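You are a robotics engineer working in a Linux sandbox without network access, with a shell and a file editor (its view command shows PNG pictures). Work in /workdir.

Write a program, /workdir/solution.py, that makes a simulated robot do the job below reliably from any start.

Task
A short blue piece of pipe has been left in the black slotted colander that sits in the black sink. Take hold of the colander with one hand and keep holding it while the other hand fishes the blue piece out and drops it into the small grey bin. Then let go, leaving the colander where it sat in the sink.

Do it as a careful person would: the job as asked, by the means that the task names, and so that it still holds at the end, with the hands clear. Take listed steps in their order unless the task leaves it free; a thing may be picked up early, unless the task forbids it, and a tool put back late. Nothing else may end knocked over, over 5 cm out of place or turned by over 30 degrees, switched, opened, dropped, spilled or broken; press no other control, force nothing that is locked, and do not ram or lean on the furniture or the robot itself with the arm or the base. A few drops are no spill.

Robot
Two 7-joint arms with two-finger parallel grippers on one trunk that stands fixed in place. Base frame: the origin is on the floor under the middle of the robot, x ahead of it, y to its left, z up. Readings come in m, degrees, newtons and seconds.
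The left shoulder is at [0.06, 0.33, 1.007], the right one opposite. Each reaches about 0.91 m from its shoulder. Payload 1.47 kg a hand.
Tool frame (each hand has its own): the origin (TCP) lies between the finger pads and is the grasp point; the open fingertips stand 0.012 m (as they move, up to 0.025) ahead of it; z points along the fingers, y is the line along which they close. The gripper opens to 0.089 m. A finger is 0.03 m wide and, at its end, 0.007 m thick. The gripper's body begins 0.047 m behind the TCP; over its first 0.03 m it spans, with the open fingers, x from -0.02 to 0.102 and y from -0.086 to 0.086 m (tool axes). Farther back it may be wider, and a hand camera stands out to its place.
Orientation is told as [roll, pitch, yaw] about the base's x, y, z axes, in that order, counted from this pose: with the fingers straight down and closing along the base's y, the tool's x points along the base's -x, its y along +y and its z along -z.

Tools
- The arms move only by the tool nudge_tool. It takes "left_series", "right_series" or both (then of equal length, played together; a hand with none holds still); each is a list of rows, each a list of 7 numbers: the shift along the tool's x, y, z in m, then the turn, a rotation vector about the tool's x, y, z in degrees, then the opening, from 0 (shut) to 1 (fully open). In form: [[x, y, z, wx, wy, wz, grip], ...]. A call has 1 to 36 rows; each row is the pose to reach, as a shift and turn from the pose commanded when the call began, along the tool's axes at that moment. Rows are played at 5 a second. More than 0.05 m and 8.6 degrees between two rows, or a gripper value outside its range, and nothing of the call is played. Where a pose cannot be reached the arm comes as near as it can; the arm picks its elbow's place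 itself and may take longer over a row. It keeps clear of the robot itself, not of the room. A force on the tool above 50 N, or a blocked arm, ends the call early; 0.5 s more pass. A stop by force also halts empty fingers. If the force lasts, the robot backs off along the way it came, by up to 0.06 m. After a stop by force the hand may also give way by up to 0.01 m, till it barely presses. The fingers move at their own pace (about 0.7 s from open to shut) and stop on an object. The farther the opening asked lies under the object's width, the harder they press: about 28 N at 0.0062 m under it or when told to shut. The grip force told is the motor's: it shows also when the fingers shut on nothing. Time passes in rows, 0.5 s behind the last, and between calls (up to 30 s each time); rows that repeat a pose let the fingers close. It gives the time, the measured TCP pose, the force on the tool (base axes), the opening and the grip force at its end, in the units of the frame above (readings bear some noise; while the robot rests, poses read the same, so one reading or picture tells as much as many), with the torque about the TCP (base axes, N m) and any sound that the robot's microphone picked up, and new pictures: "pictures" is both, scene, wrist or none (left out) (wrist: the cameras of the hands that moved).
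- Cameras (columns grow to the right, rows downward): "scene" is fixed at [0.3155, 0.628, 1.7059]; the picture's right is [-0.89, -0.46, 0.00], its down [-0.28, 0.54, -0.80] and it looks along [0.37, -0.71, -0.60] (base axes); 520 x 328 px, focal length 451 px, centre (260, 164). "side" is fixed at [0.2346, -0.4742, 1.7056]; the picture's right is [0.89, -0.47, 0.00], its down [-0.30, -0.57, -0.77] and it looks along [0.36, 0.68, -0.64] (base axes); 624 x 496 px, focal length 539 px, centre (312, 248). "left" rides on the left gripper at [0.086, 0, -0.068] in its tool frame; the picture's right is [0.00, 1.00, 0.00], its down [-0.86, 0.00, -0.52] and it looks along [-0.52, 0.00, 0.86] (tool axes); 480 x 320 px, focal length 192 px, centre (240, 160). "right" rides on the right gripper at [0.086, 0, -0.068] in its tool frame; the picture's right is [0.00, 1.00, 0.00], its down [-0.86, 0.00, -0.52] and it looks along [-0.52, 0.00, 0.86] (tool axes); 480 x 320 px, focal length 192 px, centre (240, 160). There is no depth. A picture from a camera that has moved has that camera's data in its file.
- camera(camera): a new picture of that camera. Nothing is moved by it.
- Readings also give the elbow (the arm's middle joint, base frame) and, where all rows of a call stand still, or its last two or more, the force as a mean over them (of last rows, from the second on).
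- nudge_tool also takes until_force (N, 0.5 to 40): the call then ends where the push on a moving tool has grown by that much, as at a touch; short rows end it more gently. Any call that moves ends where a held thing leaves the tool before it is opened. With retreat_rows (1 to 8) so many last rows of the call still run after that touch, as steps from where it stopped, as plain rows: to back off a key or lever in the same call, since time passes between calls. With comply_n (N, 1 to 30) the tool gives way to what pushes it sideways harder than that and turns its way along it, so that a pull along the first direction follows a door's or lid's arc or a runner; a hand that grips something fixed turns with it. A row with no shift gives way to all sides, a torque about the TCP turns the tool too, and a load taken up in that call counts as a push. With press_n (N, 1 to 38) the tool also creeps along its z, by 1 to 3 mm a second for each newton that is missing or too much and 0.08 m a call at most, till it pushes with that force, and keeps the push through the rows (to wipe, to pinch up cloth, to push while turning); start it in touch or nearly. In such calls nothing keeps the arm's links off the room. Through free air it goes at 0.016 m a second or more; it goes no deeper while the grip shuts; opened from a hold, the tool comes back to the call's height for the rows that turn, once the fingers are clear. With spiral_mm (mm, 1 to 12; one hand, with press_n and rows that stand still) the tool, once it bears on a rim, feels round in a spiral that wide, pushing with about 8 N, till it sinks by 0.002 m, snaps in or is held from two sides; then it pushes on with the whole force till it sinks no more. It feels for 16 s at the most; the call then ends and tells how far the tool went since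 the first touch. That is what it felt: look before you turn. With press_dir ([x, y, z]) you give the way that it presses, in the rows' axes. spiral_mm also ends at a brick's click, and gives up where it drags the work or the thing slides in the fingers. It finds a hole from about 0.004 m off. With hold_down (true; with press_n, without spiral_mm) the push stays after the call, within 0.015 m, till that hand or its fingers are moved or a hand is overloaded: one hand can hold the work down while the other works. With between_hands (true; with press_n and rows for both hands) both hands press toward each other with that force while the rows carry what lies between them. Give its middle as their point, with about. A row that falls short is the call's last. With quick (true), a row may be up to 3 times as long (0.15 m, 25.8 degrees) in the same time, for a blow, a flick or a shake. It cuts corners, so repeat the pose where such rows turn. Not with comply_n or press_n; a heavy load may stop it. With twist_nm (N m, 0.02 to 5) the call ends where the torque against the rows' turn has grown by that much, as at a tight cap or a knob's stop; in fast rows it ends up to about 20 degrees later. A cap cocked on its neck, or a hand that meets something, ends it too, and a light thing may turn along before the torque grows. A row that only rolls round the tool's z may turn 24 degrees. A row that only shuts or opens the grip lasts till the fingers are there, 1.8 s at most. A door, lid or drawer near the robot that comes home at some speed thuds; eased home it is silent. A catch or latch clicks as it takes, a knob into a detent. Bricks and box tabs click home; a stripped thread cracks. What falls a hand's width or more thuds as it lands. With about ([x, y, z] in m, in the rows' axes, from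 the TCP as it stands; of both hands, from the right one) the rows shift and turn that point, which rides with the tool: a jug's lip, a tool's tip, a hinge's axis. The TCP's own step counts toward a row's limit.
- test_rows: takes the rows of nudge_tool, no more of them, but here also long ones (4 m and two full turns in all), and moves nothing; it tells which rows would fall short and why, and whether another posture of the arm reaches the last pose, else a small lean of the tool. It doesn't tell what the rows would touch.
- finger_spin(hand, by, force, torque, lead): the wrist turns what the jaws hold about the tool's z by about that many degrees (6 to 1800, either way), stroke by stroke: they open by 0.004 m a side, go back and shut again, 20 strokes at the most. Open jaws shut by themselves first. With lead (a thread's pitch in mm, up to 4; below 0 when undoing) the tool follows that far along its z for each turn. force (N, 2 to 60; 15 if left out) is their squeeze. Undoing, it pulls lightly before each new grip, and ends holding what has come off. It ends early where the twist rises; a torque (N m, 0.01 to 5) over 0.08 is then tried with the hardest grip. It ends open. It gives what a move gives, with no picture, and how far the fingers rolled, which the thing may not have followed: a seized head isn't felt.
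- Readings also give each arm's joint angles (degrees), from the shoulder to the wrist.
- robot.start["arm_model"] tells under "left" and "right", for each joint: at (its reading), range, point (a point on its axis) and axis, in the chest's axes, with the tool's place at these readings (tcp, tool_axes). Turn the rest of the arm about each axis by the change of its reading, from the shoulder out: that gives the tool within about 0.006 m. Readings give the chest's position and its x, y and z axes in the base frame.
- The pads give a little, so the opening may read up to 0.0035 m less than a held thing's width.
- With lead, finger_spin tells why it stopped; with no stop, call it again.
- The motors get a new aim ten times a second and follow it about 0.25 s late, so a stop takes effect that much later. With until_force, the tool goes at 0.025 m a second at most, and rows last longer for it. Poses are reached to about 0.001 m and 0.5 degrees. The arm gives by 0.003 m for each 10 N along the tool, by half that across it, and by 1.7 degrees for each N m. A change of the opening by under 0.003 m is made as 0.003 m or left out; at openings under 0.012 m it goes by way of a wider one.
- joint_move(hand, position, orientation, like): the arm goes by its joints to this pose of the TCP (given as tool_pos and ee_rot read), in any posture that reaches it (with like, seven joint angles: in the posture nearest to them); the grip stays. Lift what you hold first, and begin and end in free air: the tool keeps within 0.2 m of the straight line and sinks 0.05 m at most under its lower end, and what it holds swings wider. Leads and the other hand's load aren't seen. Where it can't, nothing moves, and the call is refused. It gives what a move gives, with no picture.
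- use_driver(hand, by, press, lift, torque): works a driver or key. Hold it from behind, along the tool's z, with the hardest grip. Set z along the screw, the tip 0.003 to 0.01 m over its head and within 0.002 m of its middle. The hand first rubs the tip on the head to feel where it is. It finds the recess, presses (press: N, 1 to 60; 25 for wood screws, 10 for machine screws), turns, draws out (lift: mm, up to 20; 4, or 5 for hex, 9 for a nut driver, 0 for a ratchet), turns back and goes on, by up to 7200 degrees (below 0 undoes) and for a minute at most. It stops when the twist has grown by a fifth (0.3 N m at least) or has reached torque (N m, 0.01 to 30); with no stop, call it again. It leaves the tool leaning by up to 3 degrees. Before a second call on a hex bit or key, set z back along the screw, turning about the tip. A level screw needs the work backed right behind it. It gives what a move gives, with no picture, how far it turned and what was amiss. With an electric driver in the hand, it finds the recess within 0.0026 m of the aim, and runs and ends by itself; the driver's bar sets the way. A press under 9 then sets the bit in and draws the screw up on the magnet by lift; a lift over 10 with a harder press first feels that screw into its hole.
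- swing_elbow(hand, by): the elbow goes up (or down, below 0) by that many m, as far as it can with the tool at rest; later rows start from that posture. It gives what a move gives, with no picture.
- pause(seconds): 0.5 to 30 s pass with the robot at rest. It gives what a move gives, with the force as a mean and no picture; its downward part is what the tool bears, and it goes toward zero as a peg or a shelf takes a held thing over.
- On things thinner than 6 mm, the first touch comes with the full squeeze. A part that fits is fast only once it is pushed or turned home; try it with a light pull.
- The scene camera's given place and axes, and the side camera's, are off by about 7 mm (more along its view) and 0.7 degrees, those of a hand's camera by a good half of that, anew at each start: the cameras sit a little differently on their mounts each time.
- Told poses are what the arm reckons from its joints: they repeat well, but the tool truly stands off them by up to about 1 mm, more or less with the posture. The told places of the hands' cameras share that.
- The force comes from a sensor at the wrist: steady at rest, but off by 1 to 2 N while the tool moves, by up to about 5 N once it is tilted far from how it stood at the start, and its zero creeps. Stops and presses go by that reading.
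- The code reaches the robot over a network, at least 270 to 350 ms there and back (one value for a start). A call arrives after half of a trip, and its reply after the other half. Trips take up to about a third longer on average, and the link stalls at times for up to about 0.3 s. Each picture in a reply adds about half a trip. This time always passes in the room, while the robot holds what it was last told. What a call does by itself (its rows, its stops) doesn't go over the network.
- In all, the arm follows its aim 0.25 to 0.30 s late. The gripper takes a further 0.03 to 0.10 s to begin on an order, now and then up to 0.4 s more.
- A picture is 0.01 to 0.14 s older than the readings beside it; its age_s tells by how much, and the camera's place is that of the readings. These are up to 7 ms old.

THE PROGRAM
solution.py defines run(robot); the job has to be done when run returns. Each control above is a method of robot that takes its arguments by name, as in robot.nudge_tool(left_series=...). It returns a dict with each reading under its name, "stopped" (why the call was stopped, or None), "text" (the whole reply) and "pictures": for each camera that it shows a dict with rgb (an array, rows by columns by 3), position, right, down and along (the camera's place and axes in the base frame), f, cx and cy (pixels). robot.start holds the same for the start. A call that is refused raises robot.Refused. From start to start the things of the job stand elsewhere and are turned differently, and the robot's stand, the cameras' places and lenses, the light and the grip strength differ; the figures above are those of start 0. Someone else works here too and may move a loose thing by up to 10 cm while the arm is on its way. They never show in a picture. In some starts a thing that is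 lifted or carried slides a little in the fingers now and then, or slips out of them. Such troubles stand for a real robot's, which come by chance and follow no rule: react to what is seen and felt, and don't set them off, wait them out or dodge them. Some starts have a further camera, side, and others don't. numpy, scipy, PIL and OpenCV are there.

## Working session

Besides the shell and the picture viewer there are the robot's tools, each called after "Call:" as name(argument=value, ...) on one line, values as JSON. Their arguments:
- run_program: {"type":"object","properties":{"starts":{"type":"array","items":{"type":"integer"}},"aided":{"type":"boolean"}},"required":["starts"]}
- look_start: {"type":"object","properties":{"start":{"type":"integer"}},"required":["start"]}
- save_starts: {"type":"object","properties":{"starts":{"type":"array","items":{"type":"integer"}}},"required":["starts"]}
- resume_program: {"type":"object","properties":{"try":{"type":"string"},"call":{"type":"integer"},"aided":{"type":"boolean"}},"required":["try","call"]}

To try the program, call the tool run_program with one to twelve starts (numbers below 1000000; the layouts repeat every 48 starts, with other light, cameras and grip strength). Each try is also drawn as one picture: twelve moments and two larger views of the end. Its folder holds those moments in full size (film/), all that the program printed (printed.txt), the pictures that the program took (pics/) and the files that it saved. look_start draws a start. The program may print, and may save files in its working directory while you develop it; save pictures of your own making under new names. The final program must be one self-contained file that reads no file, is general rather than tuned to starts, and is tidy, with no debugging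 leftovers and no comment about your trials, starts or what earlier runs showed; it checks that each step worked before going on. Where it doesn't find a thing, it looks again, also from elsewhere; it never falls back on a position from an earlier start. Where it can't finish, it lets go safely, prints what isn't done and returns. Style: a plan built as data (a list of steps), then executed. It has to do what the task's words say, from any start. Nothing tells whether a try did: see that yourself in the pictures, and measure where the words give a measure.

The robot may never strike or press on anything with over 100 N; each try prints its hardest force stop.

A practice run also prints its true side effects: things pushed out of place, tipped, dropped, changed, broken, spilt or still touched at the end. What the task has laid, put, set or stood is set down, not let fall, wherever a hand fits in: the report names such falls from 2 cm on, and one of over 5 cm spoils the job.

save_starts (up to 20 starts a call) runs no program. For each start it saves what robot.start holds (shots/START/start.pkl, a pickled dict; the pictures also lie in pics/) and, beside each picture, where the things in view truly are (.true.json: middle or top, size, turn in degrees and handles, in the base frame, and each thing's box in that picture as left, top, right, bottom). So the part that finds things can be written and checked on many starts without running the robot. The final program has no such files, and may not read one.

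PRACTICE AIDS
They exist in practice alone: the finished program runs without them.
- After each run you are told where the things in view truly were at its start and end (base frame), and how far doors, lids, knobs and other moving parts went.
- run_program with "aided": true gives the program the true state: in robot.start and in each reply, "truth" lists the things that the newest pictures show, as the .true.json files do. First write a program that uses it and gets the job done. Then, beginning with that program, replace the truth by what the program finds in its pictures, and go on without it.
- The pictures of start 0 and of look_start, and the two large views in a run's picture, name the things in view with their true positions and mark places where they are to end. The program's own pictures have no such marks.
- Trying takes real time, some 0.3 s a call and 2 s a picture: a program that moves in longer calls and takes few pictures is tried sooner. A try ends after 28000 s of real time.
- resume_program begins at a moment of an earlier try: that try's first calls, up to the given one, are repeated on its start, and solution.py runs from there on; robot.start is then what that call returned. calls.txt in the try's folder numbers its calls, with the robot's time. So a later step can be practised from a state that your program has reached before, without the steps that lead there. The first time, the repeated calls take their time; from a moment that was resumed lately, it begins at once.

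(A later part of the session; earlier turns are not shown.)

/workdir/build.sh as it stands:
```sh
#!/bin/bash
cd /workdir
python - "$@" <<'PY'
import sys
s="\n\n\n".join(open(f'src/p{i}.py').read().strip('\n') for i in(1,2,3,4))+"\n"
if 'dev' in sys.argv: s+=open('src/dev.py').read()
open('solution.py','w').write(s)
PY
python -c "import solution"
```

Call:
run_program(starts=[3021,3022,3023,3025,3026,3029,3030,3036,3045,3053,3064,3068], aided=true)

```text
start 3021: the program ran to its end; ended at 133 s after 60 calls; force stops 0; side effects: none; picture: runs/040_start3021/film.png
truly, at the start (base frame, m): sink colander middle [0.67, -0.21, 1.122], turned 90.0 degrees; pipe offcut middle [0.7, -0.21, 1.076], turned 90.0 degrees; parts bin middle [0.41, 0.042, 0.925], turned -6.0 degrees; flanged sink middle [0.69, -0.15, 1.097], turned 90.0 degrees
truly, at the end (base frame, m): sink colander middle [0.671, -0.205, 1.122], turned 90.0 degrees; pipe offcut middle [0.406, 0.049, 0.915], turned 135.0 degrees; parts bin middle [0.41, 0.042, 0.925], turned -6.0 degrees; flanged sink middle [0.69, -0.15, 1.097], turned 90.0 degrees; foam packing block middle [0.815, -0.09, 1.111]; sink bowl middle [0.69, -0.145, 0.977], turned 90.0 degrees; drain kit carton middle [0.75, 0.134, 0.957], turned 90.0 degrees
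  MOVED sink colander 56mm to [  56.    6. 1123.] yaw 4 call 36
Could not confirm that the colander is in its place: it is seen elsewhere.
  MOVED sink colander 53mm to [-5.300e+01 -1.000e+00  1.122e+03] yaw -5 call 53
Done: the pipe is in the bin and the colander is where it sat.
calls 60 time 131.5

start 3022: the program ran to its end; ended at 143 s after 69 calls; force stops 0; side effects: none; picture: runs/040_start3022/film.png
truly, at the start (base frame, m): sink colander middle [0.62, -0.26, 1.122], turned 90.0 degrees; pipe offcut middle [0.65, -0.26, 1.076], turned 90.0 degrees; parts bin middle [0.367, -0.219, 0.925], turned 11.0 degrees; flanged sink middle [0.64, -0.2, 1.097], turned 90.0 degrees
truly, at the end (base frame, m): sink colander middle [0.617, -0.262, 1.122], turned 89.0 degrees; pipe offcut middle [0.366, -0.217, 0.915], turned -121.0 degrees; parts bin middle [0.367, -0.219, 0.925], turned 11.0 degrees; flanged sink middle [0.64, -0.2, 1.097], turned 90.0 degrees; foam packing block middle [0.765, -0.14, 1.111]; sink bowl middle [0.64, -0.195, 0.977], turned 90.0 degrees
  stop@23 stopped in row 8 (right hand): the held thing left the tool; the comma [0.6338, -0.2808, 1.1791]
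Could not lift the pipe out: the right hand was stopped on its way up: stopped in row 8 (right hand): the held thing left the tool; the commanded pose is now the measured one.
  MOVED sink colander 74mm to [  74.   -3. 1123.] yaw 4 call 45
Could not confirm that the colander is in its place: it is seen elsewhere.
  MOVED sink colander 74mm to [ -74.    8. 1122.] yaw -4 call 62
Done: the pipe is in the bin and the colander is where it sat.
calls 69 time 141.2

start 3023: the program ran to its end; ended at 129 s after 60 calls; force stops 0; side effects: none; picture: runs/040_start3023/film.png
truly, at the start (base frame, m): sink colander middle [0.67, -0.26, 1.122], turned 90.0 degrees; pipe offcut middle [0.7, -0.26, 1.076], turned 90.0 degrees; parts bin middle [0.413, 0.063, 0.925], turned -171.0 degrees
truly, at the end (base frame, m): sink colander middle [0.667, -0.26, 1.122], turned 90.0 degrees; pipe offcut middle [0.412, 0.069, 0.915], turned 46.0 degrees; parts bin middle [0.413, 0.063, 0.925], turned -171.0 degrees; flanged sink middle [0.69, -0.2, 1.097], turned 90.0 degrees; foam packing block middle [0.815, -0.14, 1.111]; sink bowl middle [0.69, -0.195, 0.977], turned 90.0 degrees; drain kit carton middle [0.75, 0.084, 0.957], turned 90.0 degrees
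  MOVED sink colander 71mm to [7.100e+01 1.000e+00 1.123e+03] yaw -5 call 35
Could not confirm that the colander is in its place: it is seen elsewhere.
  MOVED sink colander 73mm to [ -72.   -9. 1122.] yaw 5 call 53
Done: the pipe is in the bin and the colander is where it sat.
calls 60 time 128.1

start 3025: the program ran to its end; ended at 136 s after 68 calls; force stops 0; side effects: none; picture: runs/040_start3025/film.png
truly, at the start (base frame, m): sink colander middle [0.67, -0.26, 1.122], turned 90.0 degrees; pipe offcut middle [0.7, -0.26, 1.076], turned 90.0 degrees; parts bin middle [0.42, -0.246, 0.925], turned 160.0 degrees
truly, at the end (base frame, m): sink colander middle [0.671, -0.259, 1.122], turned 90.0 degrees; pipe offcut middle [0.428, -0.245, 0.915], turned 104.0 degrees; parts bin middle [0.42, -0.246, 0.925], turned 160.0 degrees; flanged sink middle [0.69, -0.2, 1.097], turned 90.0 degrees; foam packing block middle [0.815, -0.14, 1.111]; sink bowl middle [0.69, -0.195, 0.977], turned 90.0 degrees; drain kit carton middle [0.75, 0.084, 0.957], turned 90.0 degrees
  MOVED sink colander 84mm to [  81.   24. 1122.] yaw 3 call 34
Could not confirm that the colander is in its place: it is seen elsewhere.
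Could not put the colander back: it is not seen where it was before.
Could not confirm that the colander is in its place: it is seen elsewhere.
  MOVED sink colander 80mm to [ -77.  -22. 1122.] yaw -2 call 61
Done: the pipe is in the bin and the colander is where it sat.
calls 68 time 134.6

start 3026: the program ran to its end; ended at 100 s after 48 calls; force stops 0; side effects: floor pipe was dropped, not set down; picture: runs/040_start3026/film.png
truly, at the start (base frame, m): sink colander middle [0.62, -0.26, 1.122], turned 90.0 degrees; pipe offcut middle [0.65, -0.26, 1.076], turned 90.0 degrees; parts bin middle [0.384, -0.049, 0.925], turned 67.0 degrees; flanged sink middle [0.64, -0.2, 1.097], turned 90.0 degrees
truly, at the end (base frame, m): sink colander middle [0.619, -0.261, 1.122], turned 90.0 degrees; pipe offcut middle [0.489, -0.337, 1.072], turned -94.0 degrees; parts bin middle [0.384, -0.049, 0.925], turned 67.0 degrees; flanged sink middle [0.64, -0.2, 1.097], turned 90.0 degrees; foam packing block middle [0.765, -0.14, 1.111]; sink bowl middle [0.64, -0.195, 0.977], turned 90.0 degrees; drain kit carton middle [0.7, 0.084, 0.957], turned 90.0 degrees
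  MOVED pipe offcut 81mm to [ -73.    6. 1076.] yaw -10 call 20
Could not grip the pipe: it is not seen where it was before.
  stop@31 stopped in row 9 (right hand): the held thing left the tool; the comma [0.4617, -0.3325, 1.3296]
Could not carry the pipe to the bin: the right hand did not get there: stopped in row 9 (right hand): the held thing left the tool; the commanded pose is now the measured one.
Could not grip the pipe: the right hand has no clear way there.
Could not grip the pipe: the right hand has no clear way there.
Could not grip the pipe: the right hand has no clear way there.
Could not grip the pipe: the right hand has no clear way there.
Could not grip the pipe: the right hand has no clear way there.
Could not grip the pipe: the right hand has no clear way there.
Could not grip the pipe: the right hand has no clear way there.
Could not grip the pipe: the right hand has no clear way there.
Could not grip the pipe: the right hand has no clear way there.
Not done: grip the pipe; lift the pipe out; carry the pipe to the bin; drop the pipe into the bin; put the colander back; let go of the colander; move the hands clear; confirm that the pipe is in the bin; confirm that the colander is in its place.
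calls 48 time 100.1

start 3029: the program ran to its end; ended at 129 s after 59 calls; force stops 0; side effects: none; picture: runs/040_start3029/film.png
truly, at the start (base frame, m): sink colander middle [0.62, -0.26, 1.122], turned 90.0 degrees; pipe offcut middle [0.65, -0.26, 1.076], turned 90.0 degrees; parts bin middle [0.373, -0.257, 0.925], turned -107.0 degrees; flanged sink middle [0.64, -0.2, 1.097], turned 90.0 degrees
truly, at the end (base frame, m): sink colander middle [0.622, -0.259, 1.122], turned 90.0 degrees; pipe offcut middle [0.367, -0.255, 0.915], turned 64.0 degrees; parts bin middle [0.373, -0.257, 0.925], turned -107.0 degrees; flanged sink middle [0.64, -0.2, 1.097], turned 90.0 degrees; foam packing block middle [0.765, -0.14, 1.111]; sink bowl middle [0.64, -0.195, 0.977], turned 90.0 degrees
  MOVED sink colander 46mm to [  40.   23. 1123.] yaw -3 call 35
Could not confirm that the colander is in its place: it is seen elsewhere.
  MOVED sink colander 47mm to [ -39.  -27. 1122.] yaw 3 call 52
Done: the pipe is in the bin and the colander is where it sat.
calls 59 time 127.2

start 3030: the program ran to its end; ended at 134 s after 60 calls; force stops 0; side effects: none; picture: runs/040_start3030/film.png
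truly, at the start (base frame, m): sink colander middle [0.67, -0.21, 1.122], turned 90.0 degrees; pipe offcut middle [0.7, -0.21, 1.076], turned 90.0 degrees; parts bin middle [0.436, -0.213, 0.925], turned -110.0 degrees; flanged sink middle [0.69, -0.15, 1.097], turned 90.0 degrees
truly, at the end (base frame, m): sink colander middle [0.669, -0.206, 1.122], turned 89.0 degrees; pipe offcut middle [0.43, -0.207, 0.915], turned 72.0 degrees; parts bin middle [0.436, -0.213, 0.925], turned -110.0 degrees; flanged sink middle [0.69, -0.15, 1.097], turned 90.0 degrees; foam packing block middle [0.815, -0.09, 1.111]; sink bowl middle [0.69, -0.145, 0.977], turned 90.0 degrees
  MOVED sink colander 55mm to [  55.    8. 1123.] yaw 3 call 36
Could not confirm that the colander is in its place: it is seen elsewhere.
  MOVED sink colander 53mm to [ -52.   -5. 1122.] yaw -4 call 53
Done: the pipe is in the bin and the colander is where it sat.
calls 60 time 132.4

start 3036: the program ran to its end; ended at 142 s after 60 calls; force stops 0; side effects: none; picture: runs/040_start3036/film.png
truly, at the start (base frame, m): sink colander middle [0.67, -0.21, 1.122], turned 90.0 degrees; pipe offcut middle [0.7, -0.21, 1.076], turned 90.0 degrees; parts bin middle [0.413, -0.247, 0.925], turned 91.0 degrees
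truly, at the end (base frame, m): sink colander middle [0.669, -0.214, 1.122], turned 90.0 degrees; pipe offcut middle [0.41, -0.244, 0.915], turned 121.0 degrees; parts bin middle [0.413, -0.247, 0.925], turned 91.0 degrees; flanged sink middle [0.69, -0.15, 1.097], turned 90.0 degrees; foam packing block middle [0.815, -0.09, 1.111]; sink bowl middle [0.69, -0.145, 0.977], turned 90.0 degrees
  MOVED sink colander 99mm to [  98.   15. 1122.] yaw 6 call 35
Could not confirm that the colander is in its place: it is seen elsewhere.
  MOVED sink colander 103mm to [-102.  -10. 1122.] yaw -5 call 53
Done: the pipe is in the bin and the colander is where it sat.
calls 60 time 141.1

start 3045: the program ran to its end; ended at 127 s after 59 calls; force stops 0; side effects: none; picture: runs/040_start3045/film.png
truly, at the start (base frame, m): sink colander middle [0.62, -0.26, 1.122], turned 90.0 degrees; pipe offcut middle [0.65, -0.26, 1.076], turned 90.0 degrees; parts bin middle [0.378, 0.087, 0.925], turned -60.0 degrees; flanged sink middle [0.64, -0.2, 1.097], turned 90.0 degrees
truly, at the end (base frame, m): sink colander middle [0.619, -0.262, 1.122], turned 90.0 degrees; pipe offcut middle [0.382, 0.087, 0.915], turned -124.0 degrees; parts bin middle [0.378, 0.087, 0.925], turned -60.0 degrees; flanged sink middle [0.64, -0.2, 1.097], turned 90.0 degrees; foam packing block middle [0.765, -0.14, 1.111]; sink bowl middle [0.64, -0.195, 0.977], turned 90.0 degrees; drain kit carton middle [0.7, 0.084, 0.957], turned 90.0 degrees
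  MOVED sink colander 43mm to [  39.   19. 1123.] yaw 0 call 35
Could not confirm that the colander is in its place: it is seen elsewhere.
  MOVED sink colander 45mm to [ -41.  -18. 1122.] yaw 0 call 52
Done: the pipe is in the bin and the colander is where it sat.
calls 59 time 125.8

start 3053: the program ran to its end; ended at 143 s after 59 calls; force stops 0; side effects: none; picture: runs/040_start3053/film.png
truly, at the start (base frame, m): sink colander middle [0.67, -0.31, 1.122], turned 90.0 degrees; pipe offcut middle [0.7, -0.31, 1.076], turned 90.0 degrees; parts bin middle [0.416, 0.067, 0.925], turned -83.0 degrees
truly, at the end (base frame, m): sink colander middle [0.669, -0.31, 1.122], turned 90.0 degrees; pipe offcut middle [0.412, 0.072, 0.915], turned 74.0 degrees; parts bin middle [0.416, 0.067, 0.925], turned -83.0 degrees; flanged sink middle [0.69, -0.25, 1.097], turned 90.0 degrees; foam packing block middle [0.815, -0.19, 1.111]; sink bowl middle [0.69, -0.245, 0.977], turned 90.0 degrees; drain kit carton middle [0.75, 0.034, 0.957], turned 90.0 degrees
  MOVED sink colander 88mm to [  88.   -3. 1122.] yaw -6 call 35
Could not confirm that the colander is in its place: it is seen elsewhere.
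  MOVED sink colander 88mm to [ -88.   -7. 1122.] yaw 6 call 52
Done: the pipe is in the bin and the colander is where it sat.
calls 59 time 141.5

start 3064: the program ran to its end; ended at 133 s after 59 calls; force stops 0; side effects: none; picture: runs/040_start3064/film.png
truly, at the start (base frame, m): sink colander middle [0.693, 0.255, 1.122], turned 135.0 degrees; pipe offcut middle [0.714, 0.276, 1.076], turned 135.0 degrees; parts bin middle [0.288, 0.34, 0.925], turned 126.0 degrees
truly, at the end (base frame, m): sink colander middle [0.692, 0.256, 1.122], turned 136.0 degrees; pipe offcut middle [0.286, 0.338, 0.915], turned 93.0 degrees; parts bin middle [0.288, 0.34, 0.925], turned 126.0 degrees; flanged sink middle [0.665, 0.311, 1.097], turned 135.0 degrees; foam packing block middle [0.711, 0.442, 1.111]; sink bowl middle [0.661, 0.315, 0.977], turned 135.0 degrees; drain kit carton middle [0.506, 0.554, 0.957], turned 135.0 degrees
  MOVED sink colander 81mm to [  80.   12. 1123.] yaw 6 call 35
Could not confirm that the colander is in its place: it is seen elsewhere.
  MOVED sink colander 80mm to [ -80.   -5. 1122.] yaw -6 call 52
Done: the pipe is in the bin and the colander is where it sat.
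calls 59 time 131.5

start 3068: the program ran to its end; ended at 145 s after 65 calls; force stops 0; side effects: none; picture: runs/040_start3068/film.png
truly, at the start (base frame, m): sink colander middle [0.764, 0.113, 1.122], turned 135.0 degrees; pipe offcut middle [0.785, 0.134, 1.076], turned 135.0 degrees; parts bin middle [0.532, 0.006, 0.925], turned -28.0 degrees
truly, at the end (base frame, m): sink colander middle [0.762, 0.112, 1.122], turned 135.0 degrees; pipe offcut middle [0.535, 0.01, 0.915], turned -150.0 degrees; parts bin middle [0.532, 0.006, 0.925], turned -28.0 degrees; flanged sink middle [0.735, 0.17, 1.097], turned 135.0 degrees; sink bowl middle [0.732, 0.173, 0.977], turned 135.0 degrees; foam packing block middle [0.781, 0.3, 1.111]
  MOVED pipe offcut 50mm to [ -45.   -7. 1076.] yaw -4 call 19
  MOVED pipe offcut 33mm to [ -74.    8. 1076.] yaw -7 call 20
Could not grip the pipe: it is not seen where it was before.
  MOVED sink colander 57mm to [5.700e+01 1.000e+00 1.123e+03] yaw 6 call 41
Could not confirm that the colander is in its place: it is seen elsewhere.
  MOVED sink colander 57mm to [ -56.    8. 1122.] yaw -7 call 58
Done: the pipe is in the bin and the colander is where it sat.
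calls 65 time 143.4
```

```bash
cd /workdir && ./build.sh && wc -l solution.py src/*.py && ls runs/040_start3026 && cat runs/040_start3026/printed.txt | head -80
```

```text
  1446 solution.py
    57 src/dev.py
    48 src/exp.py
    26 src/exp2.py
   301 src/p1.py
   284 src/p2.py
   358 src/p3.py
   499 src/p4.py
  3019 total
calls.txt
film
film.png
log.pkl
pics
printed.txt
solution.py
trace.txt
  MOVED pipe offcut 81mm to [ -73.    6. 1076.] yaw -10 call 20
Could not grip the pipe: it is not seen where it was before.
  stop@31 stopped in row 9 (right hand): the held thing left the tool; the comma [0.4617, -0.3325, 1.3296]
Could not carry the pipe to the bin: the right hand did not get there: stopped in row 9 (right hand): the held thing left the tool; the commanded pose is now the measured one.
Could not grip the pipe: the right hand has no clear way there.
Could not grip the pipe: the right hand has no clear way there.
Could not grip the pipe: the right hand has no clear way there.
Could not grip the pipe: the right hand has no clear way there.
Could not grip the pipe: the right hand has no clear way there.
Could not grip the pipe: the right hand has no clear way there.
Could not grip the pipe: the right hand has no clear way there.
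Could not grip the pipe: the right hand has no clear way there.
Could not grip the pipe: the right hand has no clear way there.
Not done: grip the pipe; lift the pipe out; carry the pipe to the bin; drop the pipe into the bin; put the colander back; let go of the colander; move the hands clear; confirm that the pipe is in the bin; confirm that the colander is in its place.
calls 48 time 100.1
```

```bash
cd /workdir && cat runs/040_start3026/trace.txt | head -120; cat runs/040_start3026/calls.txt | cut -c1-220 | head -60
```

```text
   4 see sink [ 0.64  -0.201  0.   ] 90 [1.13] err [ 0.  -0.6] yaw 0.3
   4 see colander [ 0.621 -0.262  0.   ] 90 [1.37] err [ 1.2 -1.6] yaw 0.2
   4 see bin [ 0.386 -0.052  0.   ] -113 [1.46] err [ 2.3 -3.3] yaw 0.1
   route right margin 1.18 optcost 0.07 open 0.064 lean 27 t 2.7
5 t=7.4 right rows 2 pos [0.2845, -0.2704, 1.2949] J [  78.  -36.  -26.   83.  -19.  128. -135.] w 0.0639 gf 0 F [0.1, 0.0, -0.2] 
6 t=13.4 right rows 25 pos [0.5996, -0.2743, 1.2645] J [ 46.   2. -48.  75.  15.  80. -30.] w 0.0639 gf 0 F [-0.1, -0.5, -0.2] 
   7 see sink [ 0.639 -0.2    0.   ] 90 [1.3] err [-1.1 -0.2] yaw 0.3
   7 see colander [ 0.619 -0.26   0.   ] 90 [1.2] err [-0.7 -0.3] yaw -0.3
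   8 see pipe [ 0.65  -0.26   1.076] 92 [0.81, 'colander'] err [0.  0.2] yaw 2.0
   route left margin 1.32 optcost 0.11 open 0.028 lean 50 t 0.5
9 t=18.5 left rows 2 pos [0.3167, 0.0476, 1.295] J [  37.   -0.   11.   60.    0.  121. -132.] w 0.0279 gf 0 F [-0.1, -0.1, 0.0] 
10 t=23.9 left rows 22 pos [0.4192, -0.0504, 1.2634] J [32.  4.  6. 70. 19. 90. -4.] w 0.0279 gf 0 F [-0.1, 0.2, -0.1] 
11 t=29.2 left rows 22 pos [0.5218, -0.1482, 1.2318] J [ 33.  18.   2.  69.  43.  67. 116.] w 0.0279 gf 0 F [0.4, 0.4, -0.4] 
   13 see colander [ 0.619 -0.26   0.   ] 90 [1.58] err [-0.8 -0.2] yaw -0.3
14 t=32.0 left rows 3 pos [0.5213, -0.1481, 1.2319] J [ 33.  17.   2.  70.  43.  66. 116.] w 0.0279 gf 0 F [0.6, 0.5, -0.4] 
15 t=35.5 left rows 13 pos [0.5209, -0.1744, 1.1861] J [ 35.  19.   3.  75.  44.  60. 113.] w 0.0279 gf 0 F [0.9, 0.5, -0.5] 
16 t=37.4 left rows 2 pos [0.5212, -0.1741, 1.1864] J [ 35.  19.   3.  75.  44.  60. 114.] w 0.0040 gf 26 F [0.5, 0.3, -0.3] 
   route right margin 1.34 optcost 0.29 open 0.042 lean 14 t 0.5
17 t=39.9 right rows 2 pos [0.5993, -0.2741, 1.2646] J [ 46.   2. -48.  75.  15.  80. -30.] w 0.0418 gf 0 F [-0.1, -0.4, -0.1] 
18 t=44.4 right rows 18 pos [0.6272, -0.2652, 1.2466] J [ 47.  20. -60.  60.  24.  91.  72.] w 0.0418 gf 0 F [-0.2, -0.3, 0.3] 
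   19 see pipe [ 0.652 -0.259  1.076] 87 [0.86, 'colander'] err [2.7 1.6] yaw -2.5
20 t=48.0 right rows 10 pos [0.6411, -0.2615, 1.141] J [ 58.  18. -64.  81.  20.  76.  76.] w 0.0418 gf 0 F [-0.1, -0.1, 0.0] 
   21 see pipe [ 0.614 -0.336  1.076] 79 [0.94, 'colander'] err [ 0.9 -1.9] yaw -0.9
22 t=51.8 right rows 10 pos [0.6283, -0.2637, 1.2467] J [ 48.  21. -61.  59.  23.  92.  76.] w 0.0418 gf 0 F [-0.2, -0.3, 0.3] 
   23 see pipe [ 0.615 -0.334  1.076] 79 [0.89, 'colander'] err [ 0.7 -0.4] yaw -1.3
   route right margin 1.39 optcost 0.14 open 0.042 lean 18 t 0.4
24 t=59.3 right rows 25 pos [0.6196, -0.3104, 1.2448] J [ 40.  17. -41.  60.  -6.  92. -75.] w 0.0418 gf 0 F [-0.2, -0.2, 0.2] 
   25 see pipe [ 0.612 -0.333  1.076] 76 [0.81, 'colander'] err [-1.6  0.5] yaw -3.8
26 t=63.2 right rows 10 pos [0.6142, -0.3273, 1.1402] J [ 38.  23. -43.  67.  -2.  94. -78.] w 0.0418 gf 0 F [-0.2, -0.1, 0.3] 
   27 see pipe [ 0.614 -0.333  1.076] 80 [0.85, 'colander'] err [0.1 0.8] yaw -0.1
28 t=67.2 right rows 12 pos [0.6138, -0.3331, 1.0945] J [ 36.  25. -41.  70.  -2.  93. -82.] w 0.0418 gf 0 F [-0.1, 0.1, 0.3] 
29 t=68.7 right rows 2 pos [0.6137, -0.3329, 1.0945] J [ 36.  25. -41.  70.  -2.  93. -82.] w 0.0217 gf 27 F [0.2, -0.2, 0.5] 
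30 t=72.2 right rows 13 pos [0.6183, -0.3096, 1.2456] J [ 42.  17. -44.  59.  -5.  92. -77.] w 0.0211 gf 27 F [-0.1, -0.3, 0.2] 
   route right margin 0.96 optcost 0.16 open 0.042 lean 10 t 0.5
31 t=75.8 right rows 16 pos [0.4617, -0.3325, 1.3296] J [ 54.  -9. -32.  68. -30. 110. -85.] w 0.0000 gf 22 F [-0.6, -0.4, 0.5] stopped in row 9 (right hand): the held thing left the tool; the commanded pose is now the measured one
32 t=77.7 right rows 2 pos [0.4618, -0.3324, 1.3297] J [ 54.  -9. -32.  67. -30. 111. -85.] w 0.0639 gf 0 F [-0.1, -0.4, 0.6] 
   33 no pipe
   36 see pipe [ 0.486 -0.341  1.072] 89 [0.6, 'sink'] err [-3.3 -4.3] yaw 3.3
   route right margin 1.37 optcost 0.14 open 0.064 lean 28 t 0.6
37 t=88.2 right rows 26 pos [0.484, -0.3115, 1.2699] J [ 42.  -3. -21.  74. -31. 109.  80.] w 0.0639 gf 0 F [-0.1, -0.5, 0.5] 
   38 see pipe [ 0.491 -0.336  1.072] 88 [0.47, 'sink'] err [2.4 1. ] yaw 2.5
   39 see pipe [ 0.49  -0.336  1.072] 83 [0.47, 'sink'] err [1.3 0.6] yaw -2.7
   40 see pipe [ 0.491 -0.336  1.072] 85 [0.47, 'sink'] err [1.6 1. ] yaw -1.2
   41 see pipe [ 0.491 -0.336  1.072] 85 [0.48, 'sink'] err [2. 1.] yaw -0.5
   42 see pipe [ 0.49  -0.336  1.072] 83 [0.48, 'sink'] err [1.4 0.6] yaw -3.0
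   43 see pipe [ 0.491 -0.336  1.072] 82 [0.48, 'sink'] err [1.6 0.7] yaw -3.5
   44 see pipe [ 0.49  -0.336  1.072] 82 [0.47, 'sink'] err [0.6 0.7] yaw -4.5
   45 see pipe [ 0.491 -0.336  1.072] 88 [0.47, 'sink'] err [2.4 1. ] yaw 2.1
   46 see pipe [ 0.491 -0.336  1.072] 85 [0.47, 'sink'] err [1.8 0.7] yaw -0.8
47 t=96.5 left rows 2 pos [0.5212, -0.1742, 1.1863] J [ 35.  19.   3.  75.  44.  60. 113.] w 0.0279 gf 0 F [0.4, 0.5, -0.5] 
48 t=100.1 left rows 13 pos [0.5221, -0.1478, 1.2317] J [ 33.  18.   2.  70.  43.  66. 116.] w 0.0279 gf 0 F [0.5, 0.5, -0.6] 
1 1.3 s camera
2 1.8 s camera
3 2.3 s camera
4 2.9 s camera
5 7.4 s nudge_tool
6 13.4 s nudge_tool
7 13.8 s camera
8 15.1 s camera
9 18.5 s nudge_tool
10 23.9 s nudge_tool
11 29.2 s nudge_tool
12 29.6 s camera
13 30.1 s camera
14 32.0 s nudge_tool
15 35.5 s nudge_tool
16 37.4 s nudge_tool
17 39.9 s nudge_tool
18 44.4 s nudge_tool
19 44.7 s camera
20 48.0 s nudge_tool
21 48.5 s camera
22 51.8 s nudge_tool
23 52.1 s camera
24 59.3 s nudge_tool
25 60.0 s camera
26 63.2 s nudge_tool
27 63.5 s camera
28 67.2 s nudge_tool
29 68.7 s nudge_tool
30 72.2 s nudge_tool
31 75.8 s nudge_tool
32 77.7 s nudge_tool
33 78.0 s camera
34 78.8 s camera
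35 79.4 s camera
36 80.0 s camera
37 88.2 s nudge_tool
38 88.6 s camera
39 89.3 s camera
40 90.1 s camera
41 90.9 s camera
42 91.6 s camera
43 92.5 s camera
44 93.2 s camera
45 94.0 s camera
46 94.7 s camera
47 96.5 s nudge_tool
48 100.1 s nudge_tool
```

View /workdir/runs/040_start3026/film.png

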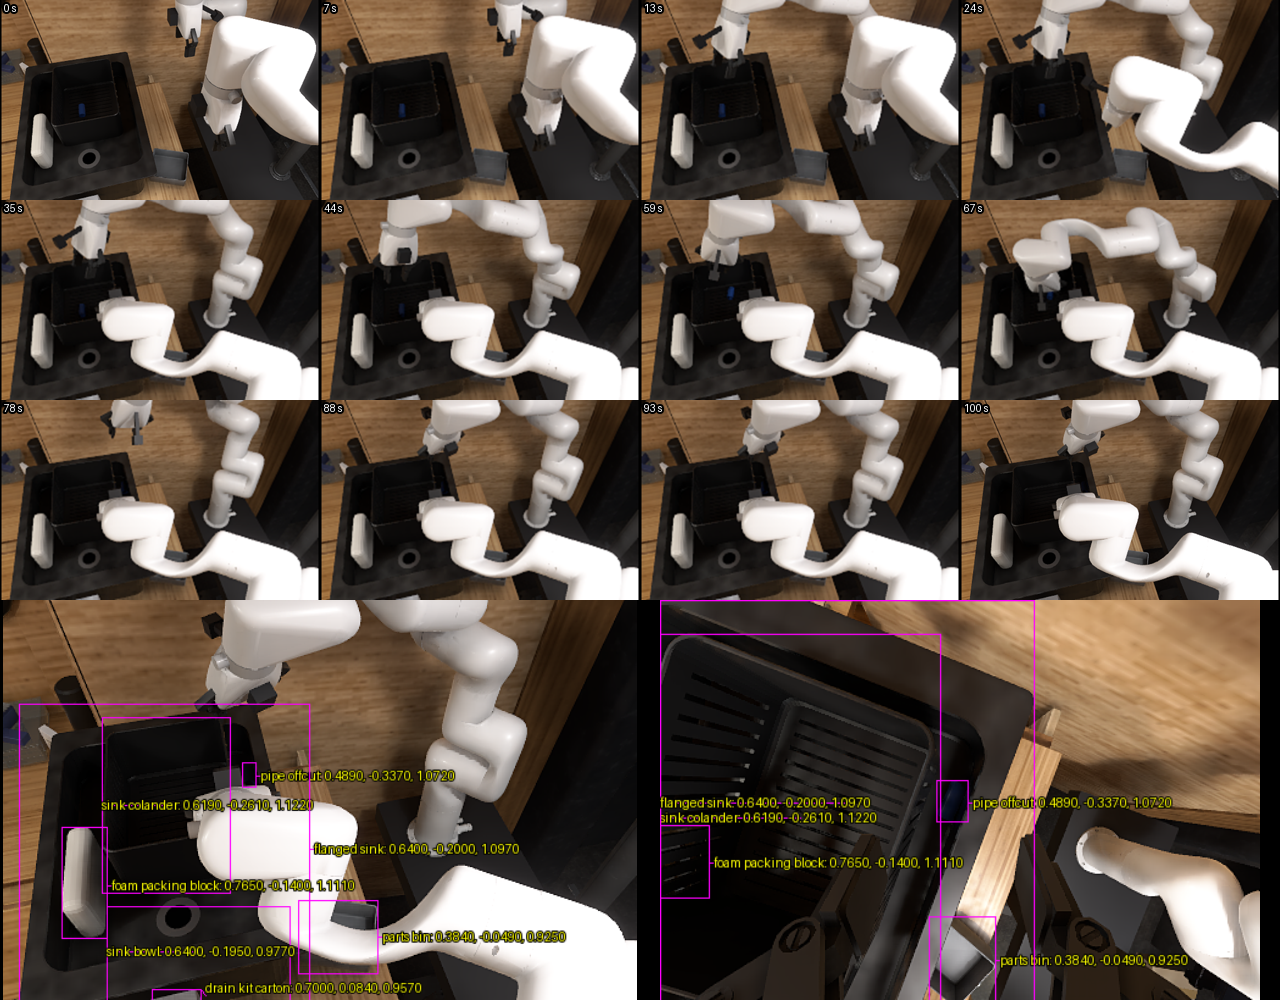

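```bash
cd /workdir && for d in runs/039_* runs/040_*; do echo -n "$d: "; grep -E "^[0-9]+ t=.* right .* gf (2|3)[0-9]" $d/trace.txt | sed -E 's/.*w ([0-9.]+) gf ([0-9]+).*/\1/' | tr '\n' ' '; echo; done
```

```text
runs/039_start3010: 0.0040 
runs/039_start3011: 0.0219 0.0219 0.0216 0.0216 0.0216 
runs/039_start3012: 0.0215 0.0215 0.0215 0.0211 0.0211 
runs/039_start3013: 0.0218 0.0218 0.0218 0.0218 0.0218 
runs/039_start3014: 0.0221 0.0221 0.0221 0.0221 0.0221 
runs/039_start3015: 0.0218 0.0218 0.0218 0.0218 0.0218 
runs/039_start3016: 0.0041 
runs/039_start3017: 0.0041 
runs/039_start5042: 0.0216 0.0216 0.0216 0.0212 0.0212 
runs/039_start5045: 0.0221 0.0221 0.0218 0.0218 0.0218 
runs/039_start5056: 0.0040 0.0040 0.0040 
runs/039_start5063: 0.0040 
runs/040_start3021: 0.0220 0.0220 0.0220 0.0220 0.0220 
runs/040_start3022: 0.0216 0.0000 0.0000 0.0220 0.0220 0.0216 0.0216 0.0212 
runs/040_start3023: 0.0221 0.0221 0.0221 0.0221 0.0221 
runs/040_start3025: 0.0216 0.0216 0.0216 0.0216 
runs/040_start3026: 0.0217 0.0211 0.0000 
runs/040_start3029: 0.0218 0.0218 0.0218 0.0218 
runs/040_start3030: 0.0221 0.0221 0.0218 0.0218 0.0218 
runs/040_start3036: 0.0212 0.0212 0.0212 0.0212 
runs/040_start3045: 0.0219 0.0219 0.0219 0.0219 0.0219 
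runs/040_start3053: 0.0219 0.0219 0.0219 0.0219 0.0219 
runs/040_start3064: 0.0040 0.0040 0.0040 0.0040 0.0040 
runs/040_start3068: 0.0039 0.0039 0.0039 0.0039 0.0039 
```

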